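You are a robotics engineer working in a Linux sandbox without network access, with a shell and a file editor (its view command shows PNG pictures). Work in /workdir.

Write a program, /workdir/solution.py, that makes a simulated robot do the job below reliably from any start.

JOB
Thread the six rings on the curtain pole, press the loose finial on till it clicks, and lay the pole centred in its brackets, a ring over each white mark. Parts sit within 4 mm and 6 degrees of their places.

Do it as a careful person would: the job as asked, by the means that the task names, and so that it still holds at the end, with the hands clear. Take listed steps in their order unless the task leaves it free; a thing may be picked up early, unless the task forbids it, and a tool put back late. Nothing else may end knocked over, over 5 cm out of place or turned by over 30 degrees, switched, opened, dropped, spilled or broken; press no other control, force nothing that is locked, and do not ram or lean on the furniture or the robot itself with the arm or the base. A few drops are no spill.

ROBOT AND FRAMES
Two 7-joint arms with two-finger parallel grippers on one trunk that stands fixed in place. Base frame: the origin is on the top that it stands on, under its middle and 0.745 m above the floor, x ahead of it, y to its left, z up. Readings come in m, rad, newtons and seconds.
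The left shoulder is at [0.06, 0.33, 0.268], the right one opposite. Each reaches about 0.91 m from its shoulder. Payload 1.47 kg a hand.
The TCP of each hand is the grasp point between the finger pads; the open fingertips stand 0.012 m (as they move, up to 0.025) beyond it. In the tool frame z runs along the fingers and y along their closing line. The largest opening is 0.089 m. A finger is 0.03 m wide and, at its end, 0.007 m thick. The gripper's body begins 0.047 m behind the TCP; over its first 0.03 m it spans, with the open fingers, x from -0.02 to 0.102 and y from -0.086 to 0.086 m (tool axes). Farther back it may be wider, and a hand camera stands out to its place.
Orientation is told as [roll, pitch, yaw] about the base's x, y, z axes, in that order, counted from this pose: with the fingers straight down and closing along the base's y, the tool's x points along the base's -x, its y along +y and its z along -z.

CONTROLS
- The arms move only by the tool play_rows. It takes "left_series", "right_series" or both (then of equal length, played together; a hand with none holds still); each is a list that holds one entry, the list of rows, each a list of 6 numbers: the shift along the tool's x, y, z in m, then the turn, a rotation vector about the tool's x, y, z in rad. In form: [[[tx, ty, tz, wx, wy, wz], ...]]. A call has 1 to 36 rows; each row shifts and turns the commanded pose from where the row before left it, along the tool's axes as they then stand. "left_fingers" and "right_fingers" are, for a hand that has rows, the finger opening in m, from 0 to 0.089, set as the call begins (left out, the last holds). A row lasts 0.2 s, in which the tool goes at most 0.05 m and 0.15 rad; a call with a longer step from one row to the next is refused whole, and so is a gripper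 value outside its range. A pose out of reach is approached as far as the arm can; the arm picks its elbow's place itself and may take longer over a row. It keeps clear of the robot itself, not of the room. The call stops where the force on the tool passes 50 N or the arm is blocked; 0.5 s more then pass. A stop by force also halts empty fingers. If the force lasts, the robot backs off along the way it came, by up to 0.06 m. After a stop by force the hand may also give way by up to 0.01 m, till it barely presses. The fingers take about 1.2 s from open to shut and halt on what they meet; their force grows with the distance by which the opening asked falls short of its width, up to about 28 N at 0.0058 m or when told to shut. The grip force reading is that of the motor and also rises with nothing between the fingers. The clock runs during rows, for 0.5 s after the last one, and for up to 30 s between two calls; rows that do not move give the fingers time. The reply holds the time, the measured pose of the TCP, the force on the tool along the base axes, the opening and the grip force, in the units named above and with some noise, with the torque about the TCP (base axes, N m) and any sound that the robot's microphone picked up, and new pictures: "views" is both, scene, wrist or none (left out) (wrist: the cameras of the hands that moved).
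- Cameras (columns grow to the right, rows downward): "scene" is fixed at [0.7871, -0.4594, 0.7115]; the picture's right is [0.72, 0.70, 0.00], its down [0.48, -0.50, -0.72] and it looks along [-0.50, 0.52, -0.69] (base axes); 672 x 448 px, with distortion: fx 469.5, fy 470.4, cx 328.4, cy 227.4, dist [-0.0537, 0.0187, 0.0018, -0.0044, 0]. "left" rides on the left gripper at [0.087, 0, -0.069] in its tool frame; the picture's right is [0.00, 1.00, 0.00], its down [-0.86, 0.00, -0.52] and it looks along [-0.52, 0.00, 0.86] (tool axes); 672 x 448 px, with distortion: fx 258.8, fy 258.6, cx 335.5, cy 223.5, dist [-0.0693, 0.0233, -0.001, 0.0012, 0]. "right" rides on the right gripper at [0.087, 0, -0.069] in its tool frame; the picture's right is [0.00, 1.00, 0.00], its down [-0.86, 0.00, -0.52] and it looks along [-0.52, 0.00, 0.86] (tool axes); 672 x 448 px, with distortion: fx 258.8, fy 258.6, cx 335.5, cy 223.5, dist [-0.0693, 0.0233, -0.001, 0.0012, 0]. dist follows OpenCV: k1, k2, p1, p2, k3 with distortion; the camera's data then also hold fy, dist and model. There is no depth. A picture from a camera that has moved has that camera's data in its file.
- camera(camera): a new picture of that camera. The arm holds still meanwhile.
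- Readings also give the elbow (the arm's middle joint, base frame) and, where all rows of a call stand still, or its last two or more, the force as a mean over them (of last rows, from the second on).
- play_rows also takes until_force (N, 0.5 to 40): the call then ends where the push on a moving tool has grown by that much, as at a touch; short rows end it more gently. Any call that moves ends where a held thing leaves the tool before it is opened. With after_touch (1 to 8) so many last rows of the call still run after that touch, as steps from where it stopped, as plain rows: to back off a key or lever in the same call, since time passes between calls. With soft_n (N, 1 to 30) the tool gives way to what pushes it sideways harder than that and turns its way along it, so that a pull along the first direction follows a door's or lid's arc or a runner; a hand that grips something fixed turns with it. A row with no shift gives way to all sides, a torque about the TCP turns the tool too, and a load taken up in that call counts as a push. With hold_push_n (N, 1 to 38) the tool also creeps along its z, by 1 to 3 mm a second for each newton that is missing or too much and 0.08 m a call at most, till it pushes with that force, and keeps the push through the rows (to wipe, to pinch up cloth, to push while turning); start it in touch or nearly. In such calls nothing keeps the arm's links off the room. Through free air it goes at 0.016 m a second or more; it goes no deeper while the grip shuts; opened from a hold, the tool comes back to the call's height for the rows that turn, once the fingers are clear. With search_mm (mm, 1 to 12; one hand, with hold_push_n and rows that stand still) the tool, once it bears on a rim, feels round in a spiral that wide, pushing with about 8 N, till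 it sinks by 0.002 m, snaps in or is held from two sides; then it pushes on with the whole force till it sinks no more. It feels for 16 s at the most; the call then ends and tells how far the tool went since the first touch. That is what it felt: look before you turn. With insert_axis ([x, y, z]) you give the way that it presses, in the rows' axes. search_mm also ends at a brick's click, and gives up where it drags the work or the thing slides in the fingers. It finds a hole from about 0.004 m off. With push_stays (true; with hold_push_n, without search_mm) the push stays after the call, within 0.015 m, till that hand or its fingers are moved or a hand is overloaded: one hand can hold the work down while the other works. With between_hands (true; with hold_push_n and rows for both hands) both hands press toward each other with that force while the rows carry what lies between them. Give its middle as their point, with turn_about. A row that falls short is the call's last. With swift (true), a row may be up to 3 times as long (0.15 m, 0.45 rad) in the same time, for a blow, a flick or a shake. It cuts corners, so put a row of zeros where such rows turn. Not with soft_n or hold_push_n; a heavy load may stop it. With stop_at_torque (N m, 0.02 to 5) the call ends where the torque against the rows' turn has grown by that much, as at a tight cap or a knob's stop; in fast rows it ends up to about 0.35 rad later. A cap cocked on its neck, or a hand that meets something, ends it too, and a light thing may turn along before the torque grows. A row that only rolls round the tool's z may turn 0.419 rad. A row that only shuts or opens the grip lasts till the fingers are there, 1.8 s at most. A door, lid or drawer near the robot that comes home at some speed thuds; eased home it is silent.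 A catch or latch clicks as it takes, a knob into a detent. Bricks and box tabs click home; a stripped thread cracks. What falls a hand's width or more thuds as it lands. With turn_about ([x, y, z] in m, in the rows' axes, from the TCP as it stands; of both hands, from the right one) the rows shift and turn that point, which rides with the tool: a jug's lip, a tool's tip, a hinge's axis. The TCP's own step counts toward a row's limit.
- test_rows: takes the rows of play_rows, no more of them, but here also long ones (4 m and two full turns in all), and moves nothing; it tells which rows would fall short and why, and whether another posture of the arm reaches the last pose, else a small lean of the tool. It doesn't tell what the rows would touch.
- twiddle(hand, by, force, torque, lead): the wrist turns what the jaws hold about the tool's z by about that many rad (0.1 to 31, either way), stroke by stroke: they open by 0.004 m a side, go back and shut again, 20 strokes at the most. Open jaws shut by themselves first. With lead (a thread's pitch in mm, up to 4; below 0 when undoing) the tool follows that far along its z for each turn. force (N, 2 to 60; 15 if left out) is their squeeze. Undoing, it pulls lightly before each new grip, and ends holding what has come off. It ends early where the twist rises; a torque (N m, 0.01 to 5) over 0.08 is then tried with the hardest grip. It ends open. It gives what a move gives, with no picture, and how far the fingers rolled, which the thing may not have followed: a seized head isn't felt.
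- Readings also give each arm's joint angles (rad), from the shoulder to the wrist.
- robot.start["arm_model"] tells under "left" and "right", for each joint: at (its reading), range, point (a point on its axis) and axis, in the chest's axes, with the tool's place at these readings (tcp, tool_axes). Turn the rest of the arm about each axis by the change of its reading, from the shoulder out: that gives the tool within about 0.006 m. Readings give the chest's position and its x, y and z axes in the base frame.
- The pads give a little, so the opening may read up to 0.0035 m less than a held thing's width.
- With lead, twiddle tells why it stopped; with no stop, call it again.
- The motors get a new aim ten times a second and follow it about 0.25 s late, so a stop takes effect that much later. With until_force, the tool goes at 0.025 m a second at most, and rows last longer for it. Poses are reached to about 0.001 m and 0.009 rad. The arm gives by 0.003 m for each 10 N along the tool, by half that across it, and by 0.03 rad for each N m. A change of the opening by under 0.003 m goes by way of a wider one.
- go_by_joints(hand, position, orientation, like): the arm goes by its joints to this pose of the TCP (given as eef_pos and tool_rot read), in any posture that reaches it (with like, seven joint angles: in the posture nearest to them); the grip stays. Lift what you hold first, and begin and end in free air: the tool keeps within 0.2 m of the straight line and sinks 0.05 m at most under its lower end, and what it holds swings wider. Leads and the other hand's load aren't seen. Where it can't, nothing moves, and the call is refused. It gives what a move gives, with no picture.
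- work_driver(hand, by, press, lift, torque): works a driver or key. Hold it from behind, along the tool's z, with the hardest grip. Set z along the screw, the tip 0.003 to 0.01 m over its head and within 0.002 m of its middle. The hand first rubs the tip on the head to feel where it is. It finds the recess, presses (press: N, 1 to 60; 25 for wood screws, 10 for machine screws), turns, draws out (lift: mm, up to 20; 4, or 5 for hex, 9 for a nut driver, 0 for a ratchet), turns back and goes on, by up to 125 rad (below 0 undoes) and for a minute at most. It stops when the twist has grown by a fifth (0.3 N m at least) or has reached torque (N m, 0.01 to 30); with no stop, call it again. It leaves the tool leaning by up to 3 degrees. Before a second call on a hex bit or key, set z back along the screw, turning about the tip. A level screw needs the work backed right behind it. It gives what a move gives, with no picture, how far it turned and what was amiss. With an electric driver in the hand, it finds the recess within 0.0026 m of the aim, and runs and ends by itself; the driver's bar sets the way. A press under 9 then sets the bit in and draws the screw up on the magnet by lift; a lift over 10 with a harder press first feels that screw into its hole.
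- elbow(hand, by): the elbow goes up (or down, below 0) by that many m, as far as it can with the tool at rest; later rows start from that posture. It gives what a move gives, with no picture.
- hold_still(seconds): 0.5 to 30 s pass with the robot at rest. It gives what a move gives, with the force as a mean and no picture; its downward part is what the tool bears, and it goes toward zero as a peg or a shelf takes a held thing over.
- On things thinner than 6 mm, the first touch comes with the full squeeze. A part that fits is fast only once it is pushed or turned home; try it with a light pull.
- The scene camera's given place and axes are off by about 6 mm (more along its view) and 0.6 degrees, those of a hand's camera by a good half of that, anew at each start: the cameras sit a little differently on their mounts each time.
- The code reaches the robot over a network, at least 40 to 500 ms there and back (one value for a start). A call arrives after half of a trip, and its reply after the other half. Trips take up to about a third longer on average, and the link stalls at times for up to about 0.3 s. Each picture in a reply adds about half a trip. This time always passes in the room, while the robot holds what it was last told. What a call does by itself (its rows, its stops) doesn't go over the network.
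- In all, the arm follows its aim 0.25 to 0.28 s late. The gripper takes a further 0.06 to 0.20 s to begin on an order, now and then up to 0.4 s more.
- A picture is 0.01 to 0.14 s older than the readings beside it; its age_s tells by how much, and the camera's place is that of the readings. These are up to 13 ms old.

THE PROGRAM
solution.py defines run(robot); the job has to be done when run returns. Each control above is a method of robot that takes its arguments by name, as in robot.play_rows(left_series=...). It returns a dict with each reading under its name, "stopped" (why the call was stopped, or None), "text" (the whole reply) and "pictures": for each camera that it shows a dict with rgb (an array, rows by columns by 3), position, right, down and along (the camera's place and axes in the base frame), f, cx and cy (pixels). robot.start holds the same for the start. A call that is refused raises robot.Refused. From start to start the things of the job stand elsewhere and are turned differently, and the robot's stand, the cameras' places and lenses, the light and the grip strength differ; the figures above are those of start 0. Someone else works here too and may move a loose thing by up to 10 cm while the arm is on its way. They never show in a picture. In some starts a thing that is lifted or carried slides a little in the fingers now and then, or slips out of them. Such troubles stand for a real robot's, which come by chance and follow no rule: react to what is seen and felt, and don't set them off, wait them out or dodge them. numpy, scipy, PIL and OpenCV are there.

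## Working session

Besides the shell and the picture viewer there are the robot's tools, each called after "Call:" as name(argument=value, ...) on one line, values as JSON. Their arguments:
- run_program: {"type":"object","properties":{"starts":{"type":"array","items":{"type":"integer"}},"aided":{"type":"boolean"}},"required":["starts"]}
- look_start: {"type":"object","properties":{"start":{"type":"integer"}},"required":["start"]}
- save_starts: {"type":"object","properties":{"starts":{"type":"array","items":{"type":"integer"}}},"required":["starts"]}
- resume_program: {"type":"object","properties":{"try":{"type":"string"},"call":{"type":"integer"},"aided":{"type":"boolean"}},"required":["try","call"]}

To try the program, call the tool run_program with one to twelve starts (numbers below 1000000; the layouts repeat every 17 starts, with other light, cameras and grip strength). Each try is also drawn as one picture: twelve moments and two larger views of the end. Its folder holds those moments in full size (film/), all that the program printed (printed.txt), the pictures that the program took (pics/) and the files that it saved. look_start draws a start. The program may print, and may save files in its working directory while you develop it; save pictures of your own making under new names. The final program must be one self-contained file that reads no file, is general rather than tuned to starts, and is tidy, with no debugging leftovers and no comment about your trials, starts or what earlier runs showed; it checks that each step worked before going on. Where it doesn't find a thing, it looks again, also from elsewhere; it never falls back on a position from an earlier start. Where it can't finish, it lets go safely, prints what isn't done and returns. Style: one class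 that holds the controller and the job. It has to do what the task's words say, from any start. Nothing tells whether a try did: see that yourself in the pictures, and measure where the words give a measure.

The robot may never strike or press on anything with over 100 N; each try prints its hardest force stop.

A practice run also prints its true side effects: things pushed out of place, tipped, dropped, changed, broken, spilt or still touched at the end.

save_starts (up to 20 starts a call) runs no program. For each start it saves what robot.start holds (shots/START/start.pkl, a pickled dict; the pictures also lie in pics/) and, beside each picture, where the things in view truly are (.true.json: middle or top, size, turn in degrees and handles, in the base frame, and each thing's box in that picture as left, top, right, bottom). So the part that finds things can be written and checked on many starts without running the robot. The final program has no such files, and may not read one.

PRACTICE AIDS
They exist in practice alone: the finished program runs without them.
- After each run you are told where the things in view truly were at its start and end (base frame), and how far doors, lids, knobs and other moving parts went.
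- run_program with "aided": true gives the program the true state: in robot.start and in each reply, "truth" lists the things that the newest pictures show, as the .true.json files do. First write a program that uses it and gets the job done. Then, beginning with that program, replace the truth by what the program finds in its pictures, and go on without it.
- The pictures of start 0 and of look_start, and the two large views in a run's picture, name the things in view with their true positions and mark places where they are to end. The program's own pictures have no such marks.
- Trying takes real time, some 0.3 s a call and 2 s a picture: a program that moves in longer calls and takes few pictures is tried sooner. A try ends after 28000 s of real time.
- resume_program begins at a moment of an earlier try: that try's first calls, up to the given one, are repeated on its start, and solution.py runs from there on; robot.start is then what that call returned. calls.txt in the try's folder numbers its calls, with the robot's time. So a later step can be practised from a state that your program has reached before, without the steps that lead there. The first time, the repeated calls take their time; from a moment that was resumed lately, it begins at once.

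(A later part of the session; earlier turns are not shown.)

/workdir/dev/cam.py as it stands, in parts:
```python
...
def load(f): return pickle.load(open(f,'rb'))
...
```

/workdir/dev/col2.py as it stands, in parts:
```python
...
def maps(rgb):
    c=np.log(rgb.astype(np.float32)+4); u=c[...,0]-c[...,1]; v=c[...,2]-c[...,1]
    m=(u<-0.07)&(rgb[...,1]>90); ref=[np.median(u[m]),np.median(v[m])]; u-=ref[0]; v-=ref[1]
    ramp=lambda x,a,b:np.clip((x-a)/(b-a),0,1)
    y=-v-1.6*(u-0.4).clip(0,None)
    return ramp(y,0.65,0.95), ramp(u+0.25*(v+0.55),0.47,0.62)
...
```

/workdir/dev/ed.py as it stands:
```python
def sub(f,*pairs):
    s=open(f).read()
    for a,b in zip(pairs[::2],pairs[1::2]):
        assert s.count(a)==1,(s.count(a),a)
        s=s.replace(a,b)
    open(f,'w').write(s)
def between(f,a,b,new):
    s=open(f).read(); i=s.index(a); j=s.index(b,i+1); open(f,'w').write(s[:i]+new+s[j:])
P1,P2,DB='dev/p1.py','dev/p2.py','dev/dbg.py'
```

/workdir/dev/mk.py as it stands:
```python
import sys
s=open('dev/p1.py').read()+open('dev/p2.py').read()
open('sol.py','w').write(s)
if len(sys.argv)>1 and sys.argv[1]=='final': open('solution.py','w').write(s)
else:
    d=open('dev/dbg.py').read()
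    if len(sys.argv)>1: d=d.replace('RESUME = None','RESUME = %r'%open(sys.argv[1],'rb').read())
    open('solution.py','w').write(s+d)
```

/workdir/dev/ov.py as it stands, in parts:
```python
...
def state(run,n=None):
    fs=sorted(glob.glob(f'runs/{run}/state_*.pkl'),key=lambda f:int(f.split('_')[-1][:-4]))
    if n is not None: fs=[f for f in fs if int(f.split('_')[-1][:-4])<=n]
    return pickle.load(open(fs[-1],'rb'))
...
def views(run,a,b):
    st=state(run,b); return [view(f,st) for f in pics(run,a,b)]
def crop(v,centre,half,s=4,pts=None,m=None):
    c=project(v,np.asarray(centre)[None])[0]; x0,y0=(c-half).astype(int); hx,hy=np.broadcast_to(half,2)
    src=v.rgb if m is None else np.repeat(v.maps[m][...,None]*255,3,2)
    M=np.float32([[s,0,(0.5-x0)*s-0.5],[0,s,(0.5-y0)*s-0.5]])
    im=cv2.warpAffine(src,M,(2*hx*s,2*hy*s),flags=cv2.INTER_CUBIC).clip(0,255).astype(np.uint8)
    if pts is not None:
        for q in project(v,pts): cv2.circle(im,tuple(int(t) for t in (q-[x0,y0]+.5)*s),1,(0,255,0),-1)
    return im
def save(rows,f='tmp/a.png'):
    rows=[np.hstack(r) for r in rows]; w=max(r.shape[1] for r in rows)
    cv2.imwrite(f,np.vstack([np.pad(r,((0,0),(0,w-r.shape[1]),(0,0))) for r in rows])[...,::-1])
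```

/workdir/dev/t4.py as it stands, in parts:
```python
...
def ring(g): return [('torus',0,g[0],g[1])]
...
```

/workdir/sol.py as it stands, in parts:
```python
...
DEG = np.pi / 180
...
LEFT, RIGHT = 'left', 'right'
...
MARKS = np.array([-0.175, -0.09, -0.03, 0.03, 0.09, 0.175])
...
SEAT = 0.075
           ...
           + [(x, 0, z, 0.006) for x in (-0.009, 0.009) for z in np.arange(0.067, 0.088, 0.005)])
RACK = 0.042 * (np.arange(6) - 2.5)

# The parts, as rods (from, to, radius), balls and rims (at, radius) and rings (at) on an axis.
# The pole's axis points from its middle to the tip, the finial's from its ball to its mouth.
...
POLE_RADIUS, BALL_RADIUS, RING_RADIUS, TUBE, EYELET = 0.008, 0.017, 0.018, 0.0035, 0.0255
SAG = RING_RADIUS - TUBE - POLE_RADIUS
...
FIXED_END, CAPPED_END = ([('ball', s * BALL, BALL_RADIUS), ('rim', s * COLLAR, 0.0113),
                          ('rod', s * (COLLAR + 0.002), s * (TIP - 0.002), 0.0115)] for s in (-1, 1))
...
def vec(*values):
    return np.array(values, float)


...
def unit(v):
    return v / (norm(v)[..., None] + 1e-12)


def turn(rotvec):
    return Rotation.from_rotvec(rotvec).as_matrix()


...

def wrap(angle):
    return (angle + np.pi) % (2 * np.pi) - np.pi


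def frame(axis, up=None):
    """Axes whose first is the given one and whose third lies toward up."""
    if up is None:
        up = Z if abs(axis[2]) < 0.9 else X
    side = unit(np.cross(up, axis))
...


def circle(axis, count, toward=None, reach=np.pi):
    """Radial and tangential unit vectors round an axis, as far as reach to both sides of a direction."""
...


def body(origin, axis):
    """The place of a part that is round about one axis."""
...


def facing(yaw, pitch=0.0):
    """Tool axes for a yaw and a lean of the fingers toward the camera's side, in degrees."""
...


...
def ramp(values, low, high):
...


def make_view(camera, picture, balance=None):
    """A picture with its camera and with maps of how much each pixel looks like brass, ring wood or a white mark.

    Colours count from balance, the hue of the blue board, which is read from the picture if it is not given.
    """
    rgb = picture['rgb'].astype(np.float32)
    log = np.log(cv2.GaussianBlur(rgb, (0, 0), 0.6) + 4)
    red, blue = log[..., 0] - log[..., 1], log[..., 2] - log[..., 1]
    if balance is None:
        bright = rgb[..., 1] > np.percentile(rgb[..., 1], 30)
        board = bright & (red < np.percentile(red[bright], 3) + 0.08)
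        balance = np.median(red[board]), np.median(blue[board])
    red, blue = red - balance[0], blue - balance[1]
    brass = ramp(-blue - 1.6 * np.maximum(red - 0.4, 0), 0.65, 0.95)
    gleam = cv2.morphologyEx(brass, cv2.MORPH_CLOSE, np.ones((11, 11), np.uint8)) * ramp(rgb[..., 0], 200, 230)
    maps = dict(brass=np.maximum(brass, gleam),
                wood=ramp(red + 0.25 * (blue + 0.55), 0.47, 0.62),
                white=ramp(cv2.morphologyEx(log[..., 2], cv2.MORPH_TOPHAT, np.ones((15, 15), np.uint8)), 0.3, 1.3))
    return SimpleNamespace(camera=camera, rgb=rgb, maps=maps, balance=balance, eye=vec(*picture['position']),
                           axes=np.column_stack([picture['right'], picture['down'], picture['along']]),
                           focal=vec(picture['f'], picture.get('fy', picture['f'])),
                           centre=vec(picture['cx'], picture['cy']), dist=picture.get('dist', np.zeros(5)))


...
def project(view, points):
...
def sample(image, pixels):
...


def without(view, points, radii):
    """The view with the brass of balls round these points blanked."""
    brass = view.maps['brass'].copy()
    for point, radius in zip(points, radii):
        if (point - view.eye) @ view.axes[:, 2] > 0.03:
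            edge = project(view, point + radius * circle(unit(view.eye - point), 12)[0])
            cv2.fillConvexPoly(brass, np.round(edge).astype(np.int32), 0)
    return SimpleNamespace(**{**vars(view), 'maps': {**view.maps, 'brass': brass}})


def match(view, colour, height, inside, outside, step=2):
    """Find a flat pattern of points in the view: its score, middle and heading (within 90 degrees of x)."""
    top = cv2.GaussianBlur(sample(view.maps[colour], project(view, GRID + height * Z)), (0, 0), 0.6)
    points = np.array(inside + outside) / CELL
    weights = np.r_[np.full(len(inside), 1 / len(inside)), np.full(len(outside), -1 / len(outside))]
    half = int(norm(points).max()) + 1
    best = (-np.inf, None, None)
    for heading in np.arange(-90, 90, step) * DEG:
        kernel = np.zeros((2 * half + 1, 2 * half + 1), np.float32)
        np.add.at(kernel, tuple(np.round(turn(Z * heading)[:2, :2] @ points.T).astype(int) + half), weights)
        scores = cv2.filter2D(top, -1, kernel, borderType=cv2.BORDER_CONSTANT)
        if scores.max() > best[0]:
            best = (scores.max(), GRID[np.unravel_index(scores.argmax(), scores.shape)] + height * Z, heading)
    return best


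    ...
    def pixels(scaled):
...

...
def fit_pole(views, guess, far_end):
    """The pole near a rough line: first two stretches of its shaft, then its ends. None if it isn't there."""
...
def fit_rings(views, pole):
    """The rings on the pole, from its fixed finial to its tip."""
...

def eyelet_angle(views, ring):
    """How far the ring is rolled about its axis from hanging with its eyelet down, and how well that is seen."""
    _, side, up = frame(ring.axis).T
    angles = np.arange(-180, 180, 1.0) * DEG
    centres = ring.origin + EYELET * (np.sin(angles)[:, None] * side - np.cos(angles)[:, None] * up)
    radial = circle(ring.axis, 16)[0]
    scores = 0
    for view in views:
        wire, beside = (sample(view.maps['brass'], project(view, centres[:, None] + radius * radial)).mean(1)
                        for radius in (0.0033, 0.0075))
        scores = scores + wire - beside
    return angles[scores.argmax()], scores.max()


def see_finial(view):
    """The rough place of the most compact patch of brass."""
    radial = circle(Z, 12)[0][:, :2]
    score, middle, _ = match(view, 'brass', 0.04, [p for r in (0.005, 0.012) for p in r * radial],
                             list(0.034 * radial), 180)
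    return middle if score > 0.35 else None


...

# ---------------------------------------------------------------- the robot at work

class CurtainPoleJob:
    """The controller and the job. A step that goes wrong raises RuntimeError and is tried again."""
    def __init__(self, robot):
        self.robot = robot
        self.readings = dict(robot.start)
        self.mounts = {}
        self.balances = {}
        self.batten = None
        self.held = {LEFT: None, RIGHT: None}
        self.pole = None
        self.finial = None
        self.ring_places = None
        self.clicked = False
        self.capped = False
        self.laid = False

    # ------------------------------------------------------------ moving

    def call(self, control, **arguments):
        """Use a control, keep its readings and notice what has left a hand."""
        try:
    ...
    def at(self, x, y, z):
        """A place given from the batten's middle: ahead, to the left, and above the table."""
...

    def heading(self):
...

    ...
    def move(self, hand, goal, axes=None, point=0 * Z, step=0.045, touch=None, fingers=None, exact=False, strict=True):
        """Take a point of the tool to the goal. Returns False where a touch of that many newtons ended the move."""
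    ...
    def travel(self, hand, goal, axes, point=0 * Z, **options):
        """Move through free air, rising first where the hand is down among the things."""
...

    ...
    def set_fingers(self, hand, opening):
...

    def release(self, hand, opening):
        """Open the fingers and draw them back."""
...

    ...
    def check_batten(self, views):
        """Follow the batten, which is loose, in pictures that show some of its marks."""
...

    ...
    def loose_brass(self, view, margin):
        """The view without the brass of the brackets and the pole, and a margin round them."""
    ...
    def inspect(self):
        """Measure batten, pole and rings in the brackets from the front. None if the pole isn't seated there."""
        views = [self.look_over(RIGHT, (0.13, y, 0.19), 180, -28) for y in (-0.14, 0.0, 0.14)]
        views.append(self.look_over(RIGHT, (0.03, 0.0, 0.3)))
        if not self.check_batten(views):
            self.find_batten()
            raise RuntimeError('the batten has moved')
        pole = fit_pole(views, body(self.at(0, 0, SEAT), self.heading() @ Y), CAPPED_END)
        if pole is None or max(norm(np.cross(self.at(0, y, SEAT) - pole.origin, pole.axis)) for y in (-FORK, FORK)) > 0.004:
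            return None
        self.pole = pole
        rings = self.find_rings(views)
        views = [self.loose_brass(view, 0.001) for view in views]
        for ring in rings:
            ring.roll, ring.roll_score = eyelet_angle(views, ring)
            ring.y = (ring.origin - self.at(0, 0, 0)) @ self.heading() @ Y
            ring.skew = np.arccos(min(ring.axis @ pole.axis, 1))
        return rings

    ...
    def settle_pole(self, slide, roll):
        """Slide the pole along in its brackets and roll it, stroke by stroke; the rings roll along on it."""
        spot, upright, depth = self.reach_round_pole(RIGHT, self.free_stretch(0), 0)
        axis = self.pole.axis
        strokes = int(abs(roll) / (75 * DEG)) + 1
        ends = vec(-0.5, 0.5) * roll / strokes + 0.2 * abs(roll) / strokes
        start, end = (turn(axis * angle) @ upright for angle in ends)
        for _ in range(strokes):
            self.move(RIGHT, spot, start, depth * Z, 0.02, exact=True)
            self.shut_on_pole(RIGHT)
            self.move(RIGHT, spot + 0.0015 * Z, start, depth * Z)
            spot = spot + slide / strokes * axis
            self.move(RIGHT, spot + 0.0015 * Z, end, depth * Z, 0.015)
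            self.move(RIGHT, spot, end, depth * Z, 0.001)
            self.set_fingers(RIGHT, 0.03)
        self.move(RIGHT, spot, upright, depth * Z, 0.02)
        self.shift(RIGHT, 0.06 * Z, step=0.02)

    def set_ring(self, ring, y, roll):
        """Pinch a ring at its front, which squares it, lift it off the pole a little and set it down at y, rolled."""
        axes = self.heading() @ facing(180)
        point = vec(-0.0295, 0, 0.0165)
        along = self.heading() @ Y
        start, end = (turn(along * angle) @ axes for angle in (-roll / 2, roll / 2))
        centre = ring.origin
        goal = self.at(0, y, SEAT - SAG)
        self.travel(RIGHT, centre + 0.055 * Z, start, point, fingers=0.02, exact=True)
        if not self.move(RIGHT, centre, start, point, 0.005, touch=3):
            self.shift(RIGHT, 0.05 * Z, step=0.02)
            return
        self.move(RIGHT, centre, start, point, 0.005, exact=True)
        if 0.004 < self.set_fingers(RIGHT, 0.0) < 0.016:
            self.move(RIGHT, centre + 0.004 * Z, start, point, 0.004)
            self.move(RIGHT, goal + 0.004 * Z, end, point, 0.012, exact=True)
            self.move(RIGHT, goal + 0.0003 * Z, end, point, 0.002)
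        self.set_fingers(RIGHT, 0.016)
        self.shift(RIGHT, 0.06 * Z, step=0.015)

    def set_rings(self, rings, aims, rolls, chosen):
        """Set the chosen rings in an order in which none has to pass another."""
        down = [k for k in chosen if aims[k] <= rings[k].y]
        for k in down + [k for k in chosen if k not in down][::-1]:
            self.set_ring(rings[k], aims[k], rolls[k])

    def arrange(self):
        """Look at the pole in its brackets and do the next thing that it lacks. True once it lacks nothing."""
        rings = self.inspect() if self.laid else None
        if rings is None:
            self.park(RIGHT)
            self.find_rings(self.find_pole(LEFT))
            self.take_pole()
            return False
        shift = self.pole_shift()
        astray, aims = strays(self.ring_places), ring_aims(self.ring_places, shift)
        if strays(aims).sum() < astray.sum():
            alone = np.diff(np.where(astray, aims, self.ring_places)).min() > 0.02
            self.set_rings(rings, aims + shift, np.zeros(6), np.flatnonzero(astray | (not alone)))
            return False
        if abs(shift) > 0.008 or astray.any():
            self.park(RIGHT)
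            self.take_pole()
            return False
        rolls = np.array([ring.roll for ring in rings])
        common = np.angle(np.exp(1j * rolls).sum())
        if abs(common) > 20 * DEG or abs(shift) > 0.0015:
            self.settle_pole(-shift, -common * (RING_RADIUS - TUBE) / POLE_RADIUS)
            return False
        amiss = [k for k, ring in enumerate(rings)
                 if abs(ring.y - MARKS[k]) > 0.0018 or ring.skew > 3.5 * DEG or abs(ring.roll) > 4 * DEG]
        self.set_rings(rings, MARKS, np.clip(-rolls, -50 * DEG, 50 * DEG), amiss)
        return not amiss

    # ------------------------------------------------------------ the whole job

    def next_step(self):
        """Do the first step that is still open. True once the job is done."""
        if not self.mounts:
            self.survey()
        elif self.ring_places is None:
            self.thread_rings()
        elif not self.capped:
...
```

Call:
resume_program(try="016_start12", call=541, aided=true)

```text
start 12: the program ran to its end; ended at 857 s after 10 calls; force stops 0; side effects: none; picture: runs/018_start12/film.png
truly, at the start (base frame, m): curtain pole middle [0.481, -0.109, 0.037], turned 180.0 degrees; curtain ring middle [0.5, 0.24, 0.034], turned 0.0 degrees; curtain ring middle [0.458, 0.24, 0.034], turned 0.0 degrees; curtain ring middle [0.416, 0.24, 0.034], turned 0.0 degrees; curtain ring middle [0.374, 0.24, 0.034], turned 0.0 degrees; curtain ring middle [0.332, 0.24, 0.034], turned 0.0 degrees; curtain ring middle [0.29, 0.24, 0.034], turned 0.0 degrees; loose finial middle [0.353, -0.439, 0.037], turned -96.0 degrees; curtain batten middle [0.345, -0.09, 0.049], turned 90.0 degrees; blue work board middle [0.395, -0.09, 0.018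], turned 90.0 degrees
truly, at the end (base frame, m): curtain pole middle [0.343, -0.108, 0.075], turned -180.0 degrees; curtain ring middle [0.344, -0.265, 0.064], turned -91.0 degrees; curtain ring middle [0.343, -0.178, 0.064], turned -91.0 degrees; curtain ring middle [0.343, -0.12, 0.064], turned -90.0 degrees; curtain ring middle [0.342, -0.06, 0.064], turned -89.0 degrees; curtain ring middle [0.341, 0.044, 0.064], turned -89.0 degrees; curtain ring middle [0.341, 0.085, 0.064], turned -91.0 degrees; loose finial middle [0.342, 0.131, 0.075], turned -180.0 degrees; curtain batten middle [0.343, -0.09, 0.049], turned 90.0 degrees; blue work board middle [0.395, -0.09, 0.018], turned 90.0 degrees
[  59.2 -120.   131.9] [-0.745, 0.735, 1.173, 1.892, -0.309, 1.644, 0.644]
[ 59.2   0.  131.9] [-0.438, 0.846, 1.14, 1.735, -0.267, 1.611, 0.841]
[ 59.2 120.  131.9] [-0.082, 0.993, 1.066, 1.429, -0.253, 1.634, 0.984]
[ 39.2 100.  138.4] [-0.22, 0.848, 1.147, 1.681, -0.281, 1.485, 1.005]
[542 856s]    off right [ 3.2  1.7 -1.9] [-0.862, 0.637, 1.316, 2.051, -0.3, 1.494, 0.679]
[  39.2 -100.   138.4] [-0.862, 0.637, 1.316, 2.051, -0.3, 1.494, 0.679]
```

```bash
cd /workdir && cat > dev/t9.py <<'E'
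from ov import *
run='016_start12'
V0=views(run,533,541); V=pickle.load(open('runs/018_start12/V.pkl','rb'))
j=CurtainPoleJob.__new__(CurtainPoleJob); vars(j).update(state(run,541)); j.check_batten(V0)
j.pole=pole=fit_pole(V0,body((.345,-.09,.075),Y),CAPPED_END); R=fit_rings(V0,pole); W=[j.loose_brass(v,.001) for v in V]
rows=[[V[1].rgb.astype(np.uint8),V[3].rgb.astype(np.uint8)]]
for v,w in list(zip(V,W))[:4]:
    rows.append([crop(v,r.origin-0.02*Z,(27,18),4) for r in R])
    rows.append([crop(w,r.origin-0.0255*Z,(27,10),4,m='brass') for r in R])
save(rows)
for S in (W[:3],W[3:],W):
    e=np.array([eyelet_angle(S,r) for r in R]); print(np.degrees(e[:,0]),e[:,1]*100)
E
python3 dev/t9.py && echo ok
```

```text
[   5.  141. -161. -165.  168.  153.] [ 0.5  7.8 15.8 31.6 16.5 11.1]
[  7.   4.   1.   6. -20.   4.] [10.9 27.5 50.  22.8 10.9 24.8]
[   7.    4.    1. -165.  168.    4.] [11.3 27.5 52.  31.6 16.5 25.3]
ok
```

View /workdir/tmp/a.png

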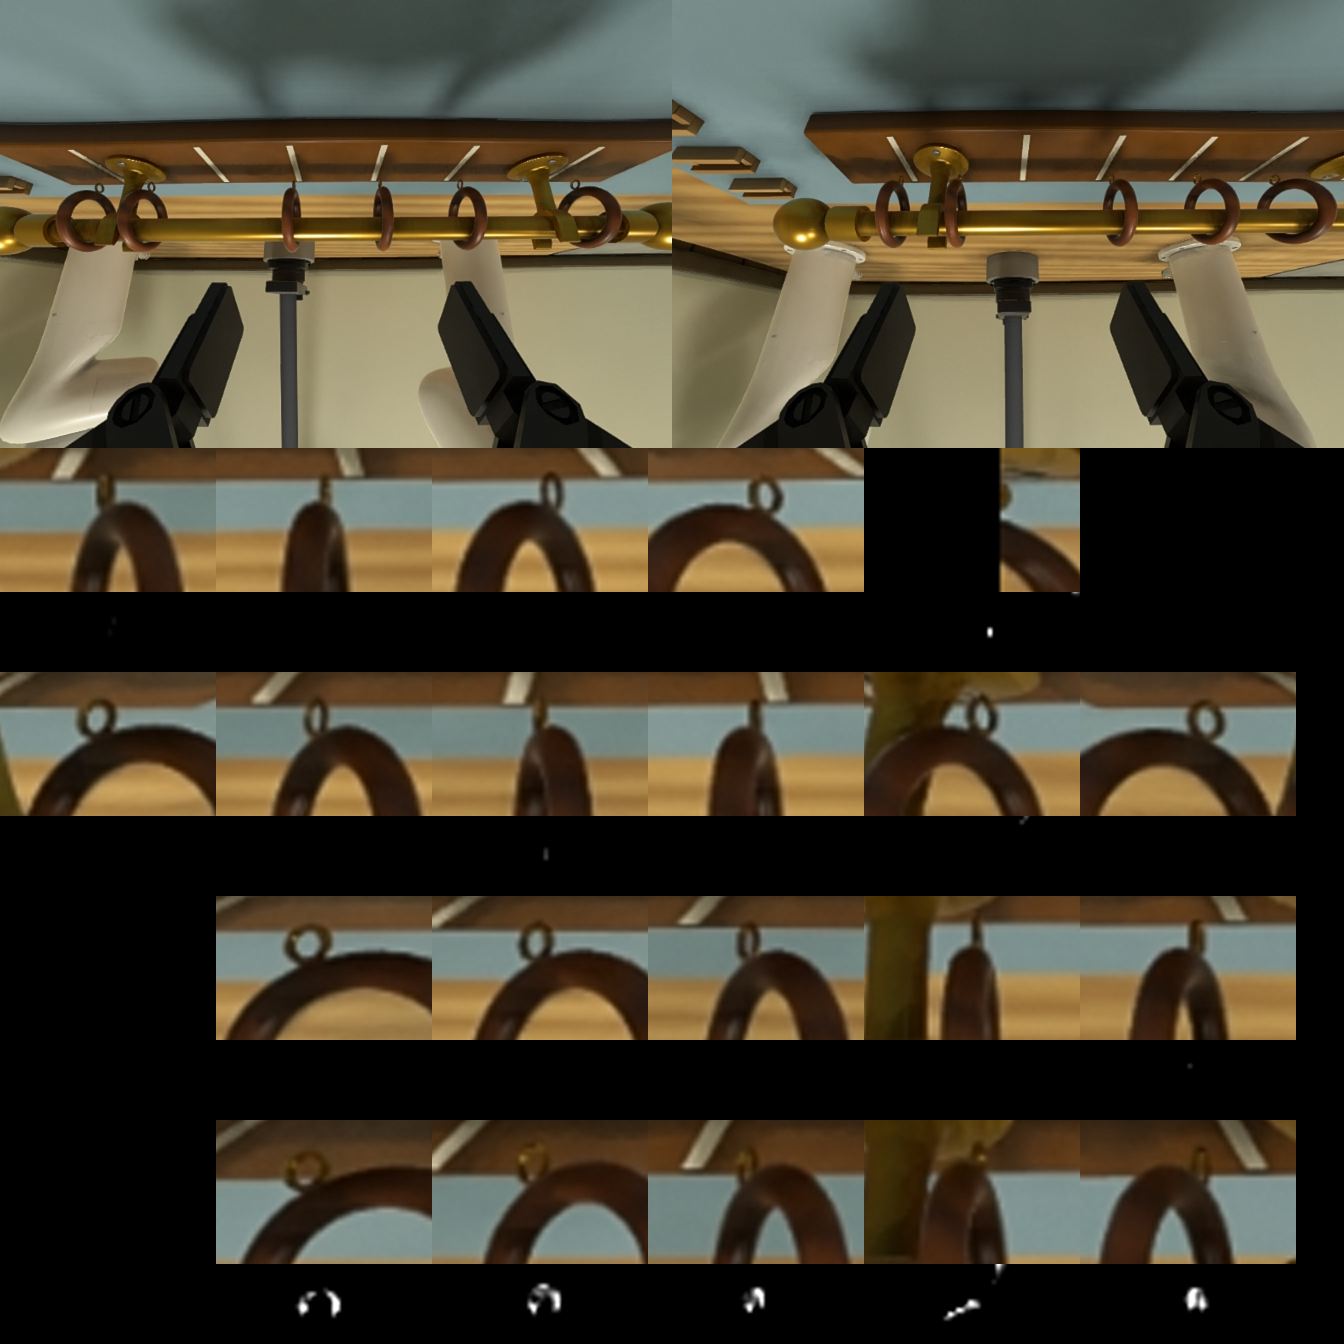

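```bash
cd /workdir && cat > dev/t10.py <<'E'
from ov import *
import re
D=[]
def load():
    for run,ends in (('015_start12',(120,185,226,249,278,313,354,395,430)),('016_start12',(242,330,355,409,541))):
        L=open(f'runs/{run}/printed.txt').read().split('\n')
        for b in ends:
            i=[k for k,l in enumerate(L) if l.startswith(f'[{b} ') and 'inspect' in l][0]
            T=eval(L[i+2].split('tilt')[1])
            V=views(run,b-7,b)
            j=CurtainPoleJob.__new__(CurtainPoleJob); vars(j).update(state(run,b)); j.check_batten(V)
            j.pole=fit_pole(V,body((.345,-.09,.075),Y),CAPPED_END); R=fit_rings(V,j.pole)
            D.append((b,T,V,vars(j),R))
    V=pickle.load(open('runs/018_start12/V.pkl','rb'))
    D.append((1,T,V[:3],vars(j),R)); D.append((2,T,V[3:],vars(j),R)); D.append((3,T,[V[1]]+D[-3][2],vars(j),R))
    pickle.dump(D,open('tmp/eye.pkl','wb'))
if not os.path.exists('tmp/eye.pkl'): load()
D=pickle.load(open('tmp/eye.pkl','rb'))
def wire(v,k):
    log=np.log(cv2.GaussianBlur(v.rgb,(0,0),0.6)+8)
    y=log[...,1]-log[...,2]
    v.maps['brass']=ramp(cv2.morphologyEx(y,cv2.MORPH_TOPHAT,np.ones((k,k),np.uint8)),0.08,0.4); return v
for k in (5,9):
  print('k',k)
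  for b,T,V,st,R in D:
    j=CurtainPoleJob.__new__(CurtainPoleJob); vars(j).update(st)
    W=[j.loose_brass(wire(v,k),.002) for v in V]
    e=np.array([eyelet_angle(W,r) for r in R]); print('%4d'%b,'%-34s'%T,'%-46s'%np.degrees(e[:,0]),(e[:,1]*100).astype(int))
E
python3 dev/t10.py
```

```text
k 5
 120 [180, 180, 180, 179, 177, 149]     [ 179.  179. -180.  179.  177.  146.]          [146 164 125  84 104 152]
 185 [180, 180, 180, 180, 179, 150]     [-179.  179. -180. -180.  179.  148.]          [114 141 147  84  52 136]
 226 [45, 44, 42, 41, 42, 72]           [-40. -46. -38. -37. 159. -67.]                [66 54 83 75 10 88]
 249 [83, 82, 81, 81, 83, 116]          [ -80.  -84.  -78.  -87.  -79. -116.]          [ 95  72 123  99  26  59]
 278 [155, 150, 150, 150, 152, 173]     [  -2.  -24. -145. -139.  158.  173.]          [  7  21  31  11  18 107]
 313 [90, 90, 90, 90, 90, 60]           [ 84.  88.  88.  87.  87. -13.]                [11 43 58 45 22  9]
 354 [120, 120, 120, 120, 120, 153]     [-120. -115. -115. -124. -122.  -20.]          [64 52 80 65 34  4]
 395 [96, 105, 105, 94, 88, 42]         [  92.  102.  102.   91.   86. -119.]          [  6  75 134  87  23   5]
 430 [177, 174, 174, 180, 170, 123]     [ 178. -175. -173. -179.  169.  120.]          [113  82 100 107  39 115]
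 242 [6, 0, 0, 0, 1, 29]                [ -1.   2.   0.   2. 161. -21.]                [19 40 54 43 16 32]
 330 [0, 0, 0, 0, 2, 5]                 [ -11.   -1.    1.    1. -129.   -2.]          [18 45 45 23  6 15]
 355 [0, 0, 0, 0, 2, 5]                 [ -6.  -3.   1.   0. 157.  -3.]                [17 43 40 43 20 14]
 409 [0, 0, 0, 0, 2, 0]                 [  2.   0.   1.  -1. 158. -10.]                [ 6 54 41 21 19 13]
 541 [0, 0, 0, 0, 2, 0]                 [  4.   0. -17.   0. 159.  -9.]                [12 46 35 49 20 11]
   1 [0, 0, 0, 0, 2, 0]                 [ 6. 54.  0. 53. -8.  6.]                      [36 79 59 62 27 45]
   2 [0, 0, 0, 0, 2, 0]                 [51.  3.  1.  0. 50. 52.]                      [23 44 49 37 15 22]
   3 [0, 0, 0, 0, 2, 0]                 [  4.   0.  -3.   0. 159.   5.]                [25 48 68 51 21 19]
k 9
 120 [180, 180, 180, 179, 177, 149]     [-180. -180. -180.  179.  177.  146.]          [150 184 154  89 107 164]
 185 [180, 180, 180, 180, 179, 150]     [-179.  179. -180. -180.  179.  148.]          [123 146 163 106  65 143]
 226 [45, 44, 42, 41, 42, 72]           [-40. -43. -38. -40. -39. -68.]                [ 97  86  99 133  16 133]
 249 [83, 82, 81, 81, 83, 116]          [ -79.  -84.  -78.  -84.  -79. -116.]          [133 168 193 147  37 112]
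 278 [155, 150, 150, 150, 152, 173]     [-89. -24.  26.  46. 158. 173.]                [ 17  36  39  22  19 116]
 313 [90, 90, 90, 90, 90, 60]           [  85.   88.   88.   87.   87. -147.]          [28 41 66 67 37 25]
 354 [120, 120, 120, 120, 120, 153]     [-120. -120. -115. -119. -122.  -20.]          [ 75 109 101  69  47  24]
 395 [96, 105, 105, 94, 88, 42]         [  92.  102.  103.   91. -116. -116.]          [ 21  82 149 104  46  42]
 430 [177, 174, 174, 180, 170, 123]     [ 177. -175. -173. -179.  169.  120.]          [120  98 112 126  41 129]
 242 [6, 0, 0, 0, 1, 29]                [ -13.    0.    0.    0. -122.  -21.]          [31 69 74 41 17 53]
 330 [0, 0, 0, 0, 2, 5]                 [ -11.   -2.    1.    0. -115.   -2.]          [36 88 56 53 16 33]
 355 [0, 0, 0, 0, 2, 5]                 [ 25.  -3.   1.   0. 157.  -3.]                [35 65 67 76 21 39]
 409 [0, 0, 0, 0, 2, 0]                 [  25.    0.    0.    0. -124. -136.]          [32 74 49 44 22 27]
 541 [0, 0, 0, 0, 2, 0]                 [   4.    0.   -1.    0. -121.   -9.]          [15 69 46 84 20 22]
   1 [0, 0, 0, 0, 2, 0]                 [  6.  54.  54.  53. -69.   4.]                [36 89 66 73 40 38]
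   2 [0, 0, 0, 0, 2, 0]                 [51.  3.  1. -2. 50. 29.]                      [20 62 45 36 15 29]
   3 [0, 0, 0, 0, 2, 0]                 [ 4.  0. -2.  0. 52. -9.]                      [27 72 87 84 23 28]
```

```bash
cd /workdir && cat > dev/t11.py <<'E'
from ov import *
D=pickle.load(open('tmp/eye.pkl','rb'))
A=np.arange(-180,180,1.0)*DEG
def wire(v,mode,k):
    log=np.log(cv2.GaussianBlur(v.rgb,(0,0),0.5)+8); K=np.ones((k,k),np.uint8)
    y=cv2.morphologyEx(log[...,1]-log[...,2],cv2.MORPH_TOPHAT,K); d=cv2.morphologyEx(log[...,2],cv2.MORPH_BLACKHAT,K)
    v.maps['brass']={'y':ramp(y,.08,.5),'d':ramp(d,.1,.8),'m':np.sqrt(ramp(y,.05,.5)*ramp(d,.05,.8))}[mode]; return v
def curve(views,ring,q):
    _,side,up=frame(ring.axis).T
    centres=ring.origin+EYELET*(np.sin(A)[:,None]*side-np.cos(A)[:,None]*up); radial=circle(ring.axis,16)[0]; s=0
    for v in views:
        w,b=(sample(v.maps['brass'],project(v,centres[:,None]+r*radial)) for r in (0.0033,0.0065))
        s=s+np.maximum(np.sort(w,1)[:,:q].mean(1)-b.mean(1),0)
    return s
for mode,k,q in (('y',7,12),('d',7,16),('d',7,12),('m',7,16),('m',7,12)):
  print(mode,k,q)
  for b,T,V,st,R in D:
    j=CurtainPoleJob.__new__(CurtainPoleJob); vars(j).update(st)
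    W=[j.loose_brass(wire(v,mode,k),.001) for v in V]
    C=np.array([curve(W,r,q) for r in R]); c=A[C.sum(0).argmax()]; C=C*(np.cos(A-c)>np.cos(40*DEG))
    if b<4 or b in (226,278,313,242,409): print('%4d'%b,'%-34s'%T,'%5.0f'%(c/DEG),'%-46s'%np.degrees(A[C.argmax(1)]),(C.max(1)*100).astype(int))
E
python3 dev/t11.py
```

```text
y 7 12
 226 [45, 44, 42, 41, 42, 72]             -41 [-41. -43. -39. -36. -39. -68.]                [66 46 52 43  3 73]
 278 [155, 150, 150, 150, 152, 173]       173 [-156.  148. -154. -148.  158.  173.]          [ 2 10 10  5  2 84]
 313 [90, 90, 90, 90, 90, 60]              88 [85. 88. 88. 88. 93. 59.]                      [16 14 25 28 15  1]
 242 [6, 0, 0, 0, 1, 29]                    1 [ 24.   0.   1.   1.  -2. -24.]                [ 6 32 32 22  0 23]
 409 [0, 0, 0, 0, 2, 0]                     0 [ 0.  0.  0.  0. 39. 27.]                      [ 7 26 29 22  0  6]
   1 [0, 0, 0, 0, 2, 0]                    54 [38. 55. 57. 54. 52. 30.]                      [ 0 42 15 33  6  0]
   2 [0, 0, 0, 0, 2, 0]                     3 [-22.   3.  -1.  -2.  26.  32.]                [ 0 33 21 19  0  1]
   3 [0, 0, 0, 0, 2, 0]                     0 [ 4.  0. -1.  0. 38.  4.]                      [ 8 34 33 35  0  6]
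d 7 16
 226 [45, 44, 42, 41, 42, 72]             -38 [-40. -47. -36. -48. -38. -74.]                [58 52 59 48 22 82]
 278 [155, 150, 150, 150, 152, 173]       173 [-153.  147. -153. -153. -175.  173.]          [ 21  20  25  18  26 109]
 313 [90, 90, 90, 90, 90, 60]              88 [84. 88. 88. 88. 94. 57.]                      [ 65  66 101  83  56  16]
 242 [6, 0, 0, 0, 1, 29]                   23 [24. -1. 43. 23. 42. 25.]                      [54 41 46 34 11 40]
 409 [0, 0, 0, 0, 2, 0]                    26 [24. 42. 41. 43. 22. 23.]                      [34 40 57 41  8 41]
   1 [0, 0, 0, 0, 2, 0]                     5 [ 5. 44.  1. -2. -2.  4.]                      [ 60  74 108  83  73  85]
   2 [0, 0, 0, 0, 2, 0]                    47 [48. 47. 49. 45. 27. 46.]                      [45 20 58 38 29 35]
   3 [0, 0, 0, 0, 2, 0]                    43 [ 4. 49. 43. 42. 41.  5.]                      [52 77 94 71 29 63]
d 7 12
 226 [45, 44, 42, 41, 42, 72]             -39 [-41. -39. -38. -48. -39. -44.]                [30 24 25 27  5 56]
 278 [155, 150, 150, 150, 152, 173]       173 [-150.  147. -153. -148. -171.  173.]          [ 6  6  7  6 10 84]
 313 [90, 90, 90, 90, 90, 60]              88 [84. 88. 88. 89. 93. 56.]                      [55 24 53 46 40  0]
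 242 [6, 0, 0, 0, 1, 29]                   24 [23. 60. 43. 22. 26. 25.]                      [51 17 36 26  0 38]
 409 [0, 0, 0, 0, 2, 0]                    26 [24. 43. 41. 42. 10. 23.]                      [30 26 50 29  0 39]
   1 [0, 0, 0, 0, 2, 0]                    50 [  33.   53.   43.   49. -180.   35.]          [15 76 55 89  0 27]
   2 [0, 0, 0, 0, 2, 0]                    47 [48. 49. 49. 42. 38. 47.]                      [36  7 45 27 17 23]
   3 [0, 0, 0, 0, 2, 0]                    43 [ 4. 49. 43. 50. 28. 24.]                      [23 50 82 51  0 37]
m 7 16
 226 [45, 44, 42, 41, 42, 72]             -39 [-40. -44. -38. -36. -39. -68.]                [75 60 72 67 21 95]
 278 [155, 150, 150, 150, 152, 173]       173 [-153.  148. -153. -153.  158.  173.]          [ 21  15  24  14  18 110]
 313 [90, 90, 90, 90, 90, 60]              88 [85. 88. 88. 87. 89. 57.]                      [36 59 74 74 44 15]
 242 [6, 0, 0, 0, 1, 29]                   -1 [-11.   0.   0.  -2.  38. -22.]                [27 58 48 39  4 42]
 409 [0, 0, 0, 0, 2, 0]                     0 [ 3.  0.  0. -1. 22. 27.]                      [19 47 49 33  5 20]
   1 [0, 0, 0, 0, 2, 0]                    53 [29. 54. 54. 52. 39. 29.]                      [ 7 87 56 77 27  9]
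   2 [0, 0, 0, 0, 2, 0]                    48 [48. 44. 49. 49. 51. 46.]                      [36  9 48 31 22 22]
   3 [0, 0, 0, 0, 2, 0]                    43 [ 4. 49. 43. 41. 41.  4.]                      [44 41 71 59 26 42]
m 7 12
 226 [45, 44, 42, 41, 42, 72]             -39 [-41. -43. -39. -47. -39. -68.]                [48 38 41 35  5 58]
 278 [155, 150, 150, 150, 152, 173]       173 [-152.  147. -152. -148.  158.  173.]          [ 6 10  8  3  2 86]
 313 [90, 90, 90, 90, 90, 60]              88 [85. 88. 88. 89. 93. 60.]                      [29 22 37 38 29  2]
 242 [6, 0, 0, 0, 1, 29]                    1 [ 24.   0.   1.   1.  12. -24.]                [20 27 23 17  0 20]
 409 [0, 0, 0, 0, 2, 0]                     0 [24.  0. 39.  0. 22. 27.]                      [12 22 30 17  0 16]
   1 [0, 0, 0, 0, 2, 0]                    53 [30. 55. 41. 52. 52. 30.]                      [ 1 58 23 49  3  1]
   2 [0, 0, 0, 0, 2, 0]                    48 [48. 14. 48. 46. 36. 46.]                      [26  0 31 12  6 10]
   3 [0, 0, 0, 0, 2, 0]                    42 [ 4. 53. 42. 41. 52.  4.]                      [17 22 53 35  3 20]
```

```bash
cd /workdir && cat > dev/t12.py <<'E'
exec(open('dev/t11.py').read().split('for mode,k,q')[0])
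import copy
for b,T,V,st,R in D[9:]:
    j=CurtainPoleJob.__new__(CurtainPoleJob); vars(j).update(st); p=j.pole
    if b>3: print(b,T,[tuple(((r.origin-p.origin-r.place*p.axis)*1e3)[[0,2]].round(1).tolist()) for r in R], np.degrees([r.axis[2] for r in R]))
    for fix in (0,1):
      R2=[body(p.origin+r.place*p.axis-SAG*Z,p.axis if fix==2 else r.axis) if fix else r for r in R]
      mode,lim=('d',20) if b==1 else ('y',35)
      W=[j.loose_brass(wire(v,mode,7),.001) for v in V]
      C=np.array([curve(W,r,16) for r in R2]); C=C*(np.cos(A)>np.cos(lim*DEG))
      print('    ','%-46s'%np.degrees(A[C.argmax(1)]),(C.max(1)*100).astype(int))
E
python3 dev/t12.py
```

```text
242 [6, 0, 0, 0, 1, 29] [(-0.8, -6.3), (-0.5, -6.5), (-0.7, -6.5), (-0.5, -6.0), (-0.9, -6.1), (-0.9, -6.0)] [-1.9 -0.4 -0.7 -1.8 -0.3  1.7]
     [-14.   0.   0.   2.   8. -22.]                [24 60 64 45  1 46]
     [  0.   1.   2.   3.  11. -20.]                [24 62 63 40  1 47]
330 [0, 0, 0, 0, 2, 5] [(0.1, -6.1), (-0.6, -6.5), (-0.4, -6.4), (-0.6, -6.4), (-1.0, -6.2), (-0.8, -6.1)] [-1.6  0.5  0.3 -0.8 -0.5  1.3]
     [-12.  -2.   1.   0.  29.  -2.]                [19 67 54 41  3 33]
     [ 3.  0.  1.  1. 32.  0.]                      [21 67 55 41  3 34]
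355 [0, 0, 0, 0, 2, 5] [(-0.1, -6.6), (-0.3, -6.8), (-0.4, -6.6), (-0.7, -6.5), (-1.2, -6.3), (-1.1, -6.5)] [-0.5  1.1  0.3 -1.4 -0.6 -0.4]
     [ 0. -3.  0.  0. 34. -3.]                      [31 55 52 67  1 34]
     [ 1. -2.  1.  1. 32.  0.]                      [30 60 52 66  1 34]
409 [0, 0, 0, 0, 2, 0] [(0.0, -6.5), (-0.3, -6.8), (-0.6, -6.5), (-0.8, -6.5), (-1.3, -6.3), (-0.6, -6.5)] [-1.8 -0.7 -0.  -1.3 -0.6  1.1]
     [ 3.  0.  1. -1. 22.  3.]                      [19 58 55 38  1 22]
     [ 3.  1.  2.  1. 24.  4.]                      [19 50 55 38  1 21]
541 [0, 0, 0, 0, 2, 0] [(0.3, -6.1), (-0.2, -6.6), (-0.0, -6.5), (-0.7, -6.5), (-1.1, -6.3), (-0.3, -6.1)] [-2.  -0.5  0.6 -1.1 -0.5  1.5]
     [ 3.  0. -3.  0. 34.  2.]                      [20 58 40 64  3 12]
     [ 3.  0. -2.  2. 34.  4.]                      [23 57 41 63  3 15]
     [ 5.  5.  1. -2. -2.  4.]                      [ 60  65 108  83  73  85]
     [ 4.  6.  1. -1.  1.  5.]                      [ 71  64 108  82  73  98]
     [  4.   3.   1.  -1. -17.  -7.]                [12 48 51 36 11 12]
     [  4.   3.   1.   1. -13.   7.]                [16 44 51 37 13 14]
     [ 4.  0. -3.  0. 34.  4.]                      [33 59 73 64 13 25]
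     [ 3.  0. -2.  2. 34.  5.]                      [41 58 73 63 11 31]
```

```bash
cd /workdir && cat > dev/e1.py <<'E'
import sys; sys.path.insert(0,'dev')
from ed import *
sub(P1,'''RACK = 0.042 * (np.arange(6) - 2.5)
''','''RACK = 0.042 * (np.arange(6) - 2.5)
ROLLS = np.arange(-180, 180) * DEG
''',
'''def wrap(angle):
    return (angle + np.pi) % (2 * np.pi) - np.pi


''','',
'''def make_view(camera, picture, balance=None):
    """A picture with its camera and with maps of how much each pixel looks like brass, ring wood or a white mark.
''','''def thin(image, width):
    """How far each pixel stands out as part of something narrower than so many pixels."""
    return cv2.morphologyEx(image, cv2.MORPH_TOPHAT, np.ones((width, width), np.uint8))


def make_view(camera, picture, balance=None):
    """A picture with its camera and with maps of how much each pixel looks like brass, wire, ring wood or a mark.
''',
'''                wood=ramp(red + 0.25 * (blue + 0.55), 0.47, 0.62),
                white=ramp(cv2.morphologyEx(log[..., 2], cv2.MORPH_TOPHAT, np.ones((15, 15), np.uint8)), 0.3, 1.3))
''','''                wire=ramp(thin(-blue, 7), 0.1, 0.55),
                wood=ramp(red + 0.25 * (blue + 0.55), 0.47, 0.62),
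                white=ramp(thin(log[..., 2], 15), 0.3, 1.3))
''')
between(P1,'def without(','def match(','''def without(view, points, radii):
    """The view with the brass of balls round these points blanked."""
    keep = np.ones(view.rgb.shape[:2], np.float32)
    for point, radius in zip(points, radii):
        if (point - view.eye) @ view.axes[:, 2] > 0.03:
            edge = project(view, point + radius * circle(unit(view.eye - point), 12)[0])
            cv2.fillConvexPoly(keep, np.round(edge).astype(np.int32), 0)
    maps = {**view.maps, 'brass': view.maps['brass'] * keep, 'wire': view.maps['wire'] * keep}
    return SimpleNamespace(**{**vars(view), 'maps': maps})


''')
between(P1,'def eyelet_angle(','def see_finial(','''def eyelet_scores(views, ring):
    """For each of the ROLLS of a ring from hanging with its eyelet down, how clearly the eyelet is seen there."""
    _, side, up = frame(ring.axis).T
    centres = ring.origin + EYELET * (np.sin(ROLLS)[:, None] * side - np.cos(ROLLS)[:, None] * up)
    radial = circle(ring.axis, 16)[0]
    scores = 0
    for view in views:
        wire, beside = (sample(view.maps['wire'], project(view, centres[:, None] + radius * radial)).mean(1)
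                        for radius in (0.0033, 0.0065))
        scores = scores + np.maximum(wire - beside, 0)
    return scores


def fit_eyelets(views, rings):
    """Give each ring its roll, sought near the roll that they have in common, and return that one."""
    scores = np.array([eyelet_scores(views, ring) for ring in rings])
    common = ROLLS[scores.sum(0).argmax()]
    for ring, own in zip(rings, scores * (np.cos(ROLLS - common) > np.cos(40 * DEG))):
        ring.roll = ROLLS[own.argmax()] if own.max() > 0.22 else common
        ring.roll_score = own.max()
    return common


''')
sub(P2,'''        self.pole = None
        self.finial = None
''','''        self.rack = None
        self.pole = None
        self.finial = None
''','''        self.laid = False

    # ------------------------------------------------------------ moving
''','''        self.laid = False
        self.rollings = 0
        self.ring_passes = 0

    # ------------------------------------------------------------ moving
''')
between(P2,'        views = [self.loose_brass(view, 0.001) for view in views]','        for ring in rings:\n            ring.roll','''        fit_eyelets([self.loose_brass(view, 0.001) for view in views], rings)
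''')
sub(P2,'''            ring.roll, ring.roll_score = eyelet_angle(views, ring)
''','',
'''        ends = vec(-0.5, 0.5) * roll / strokes + 0.2 * abs(roll) / strokes
        start, end = (turn(axis * angle) @ upright for angle in ends)
''','''        start, end = stroke(upright, axis, roll / strokes)
''')
between(P2,'    def set_ring(self','    def set_rings(','''    def set_ring(self, ring, y, roll):
        """Pinch a ring at its front, which squares it, lift it off the pole a little and set it down at y, rolled."""
        start, end = stroke(self.heading() @ facing(180), self.heading() @ Y, roll)
        point, goal = vec(-0.0295, 0, 0.0165), self.at(0, y, SEAT - SAG)
        self.travel(RIGHT, ring.origin, start, point + 0.055 * Z, fingers=0.02, exact=True)
        if self.move(RIGHT, ring.origin, start, point, 0.005, touch=3, exact=True) \\
                and 0.004 < self.set_fingers(RIGHT, 0.0) < 0.016:
            self.move(RIGHT, ring.origin + 0.004 * Z, start, point, 0.004)
            self.move(RIGHT, goal + 0.004 * Z, end, point, 0.012, exact=True)
            self.move(RIGHT, goal + 0.0003 * Z, end, point, 0.002)
        self.release(RIGHT, 0.017)

''')
between(P2,'        rolls = np.array([ring.roll for ring in rings])','    # ------------------------------------------------------------ the whole job','''        rolls = np.array([ring.roll for ring in rings])
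        common = np.angle(np.exp(1j * rolls).sum()) if self.rollings < 3 else 0
        if abs(common) > 12 * DEG or abs(shift) > 0.002:
            self.rollings += abs(common) > 12 * DEG
            self.settle_pole(-shift, -common * (RING_RADIUS - TUBE) / POLE_RADIUS)
            return False
        slack = 1 if self.ring_passes < 2 else 1.5
        rolls *= self.ring_passes < 3 and abs(rolls).max() < 60 * DEG
        amiss = [k for k, ring in enumerate(rings)
                 if abs(ring.y - MARKS[k]) > 0.0018 * slack or ring.skew > 3.2 * DEG * slack or abs(rolls[k]) > 5 * DEG]
        self.ring_passes += 1
        self.set_rings(rings, MARKS, np.clip(-rolls, -35 * DEG, 35 * DEG), amiss)
        return not amiss

''')
sub(P2,'''# ---------------------------------------------------------------- the robot at work
''','''def stroke(axes, about, angle):
    """Tool axes at the start and end of a turn by that angle, which lies mostly on its positive side."""
    return [turn(about * (0.2 * abs(angle) + part * angle)) @ axes for part in (-0.5, 0.5)]


# ---------------------------------------------------------------- the robot at work
''')
E
python3 dev/e1.py && python3 dev/mk.py && python3 -c "import solution"
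```

```text
(no output)
```

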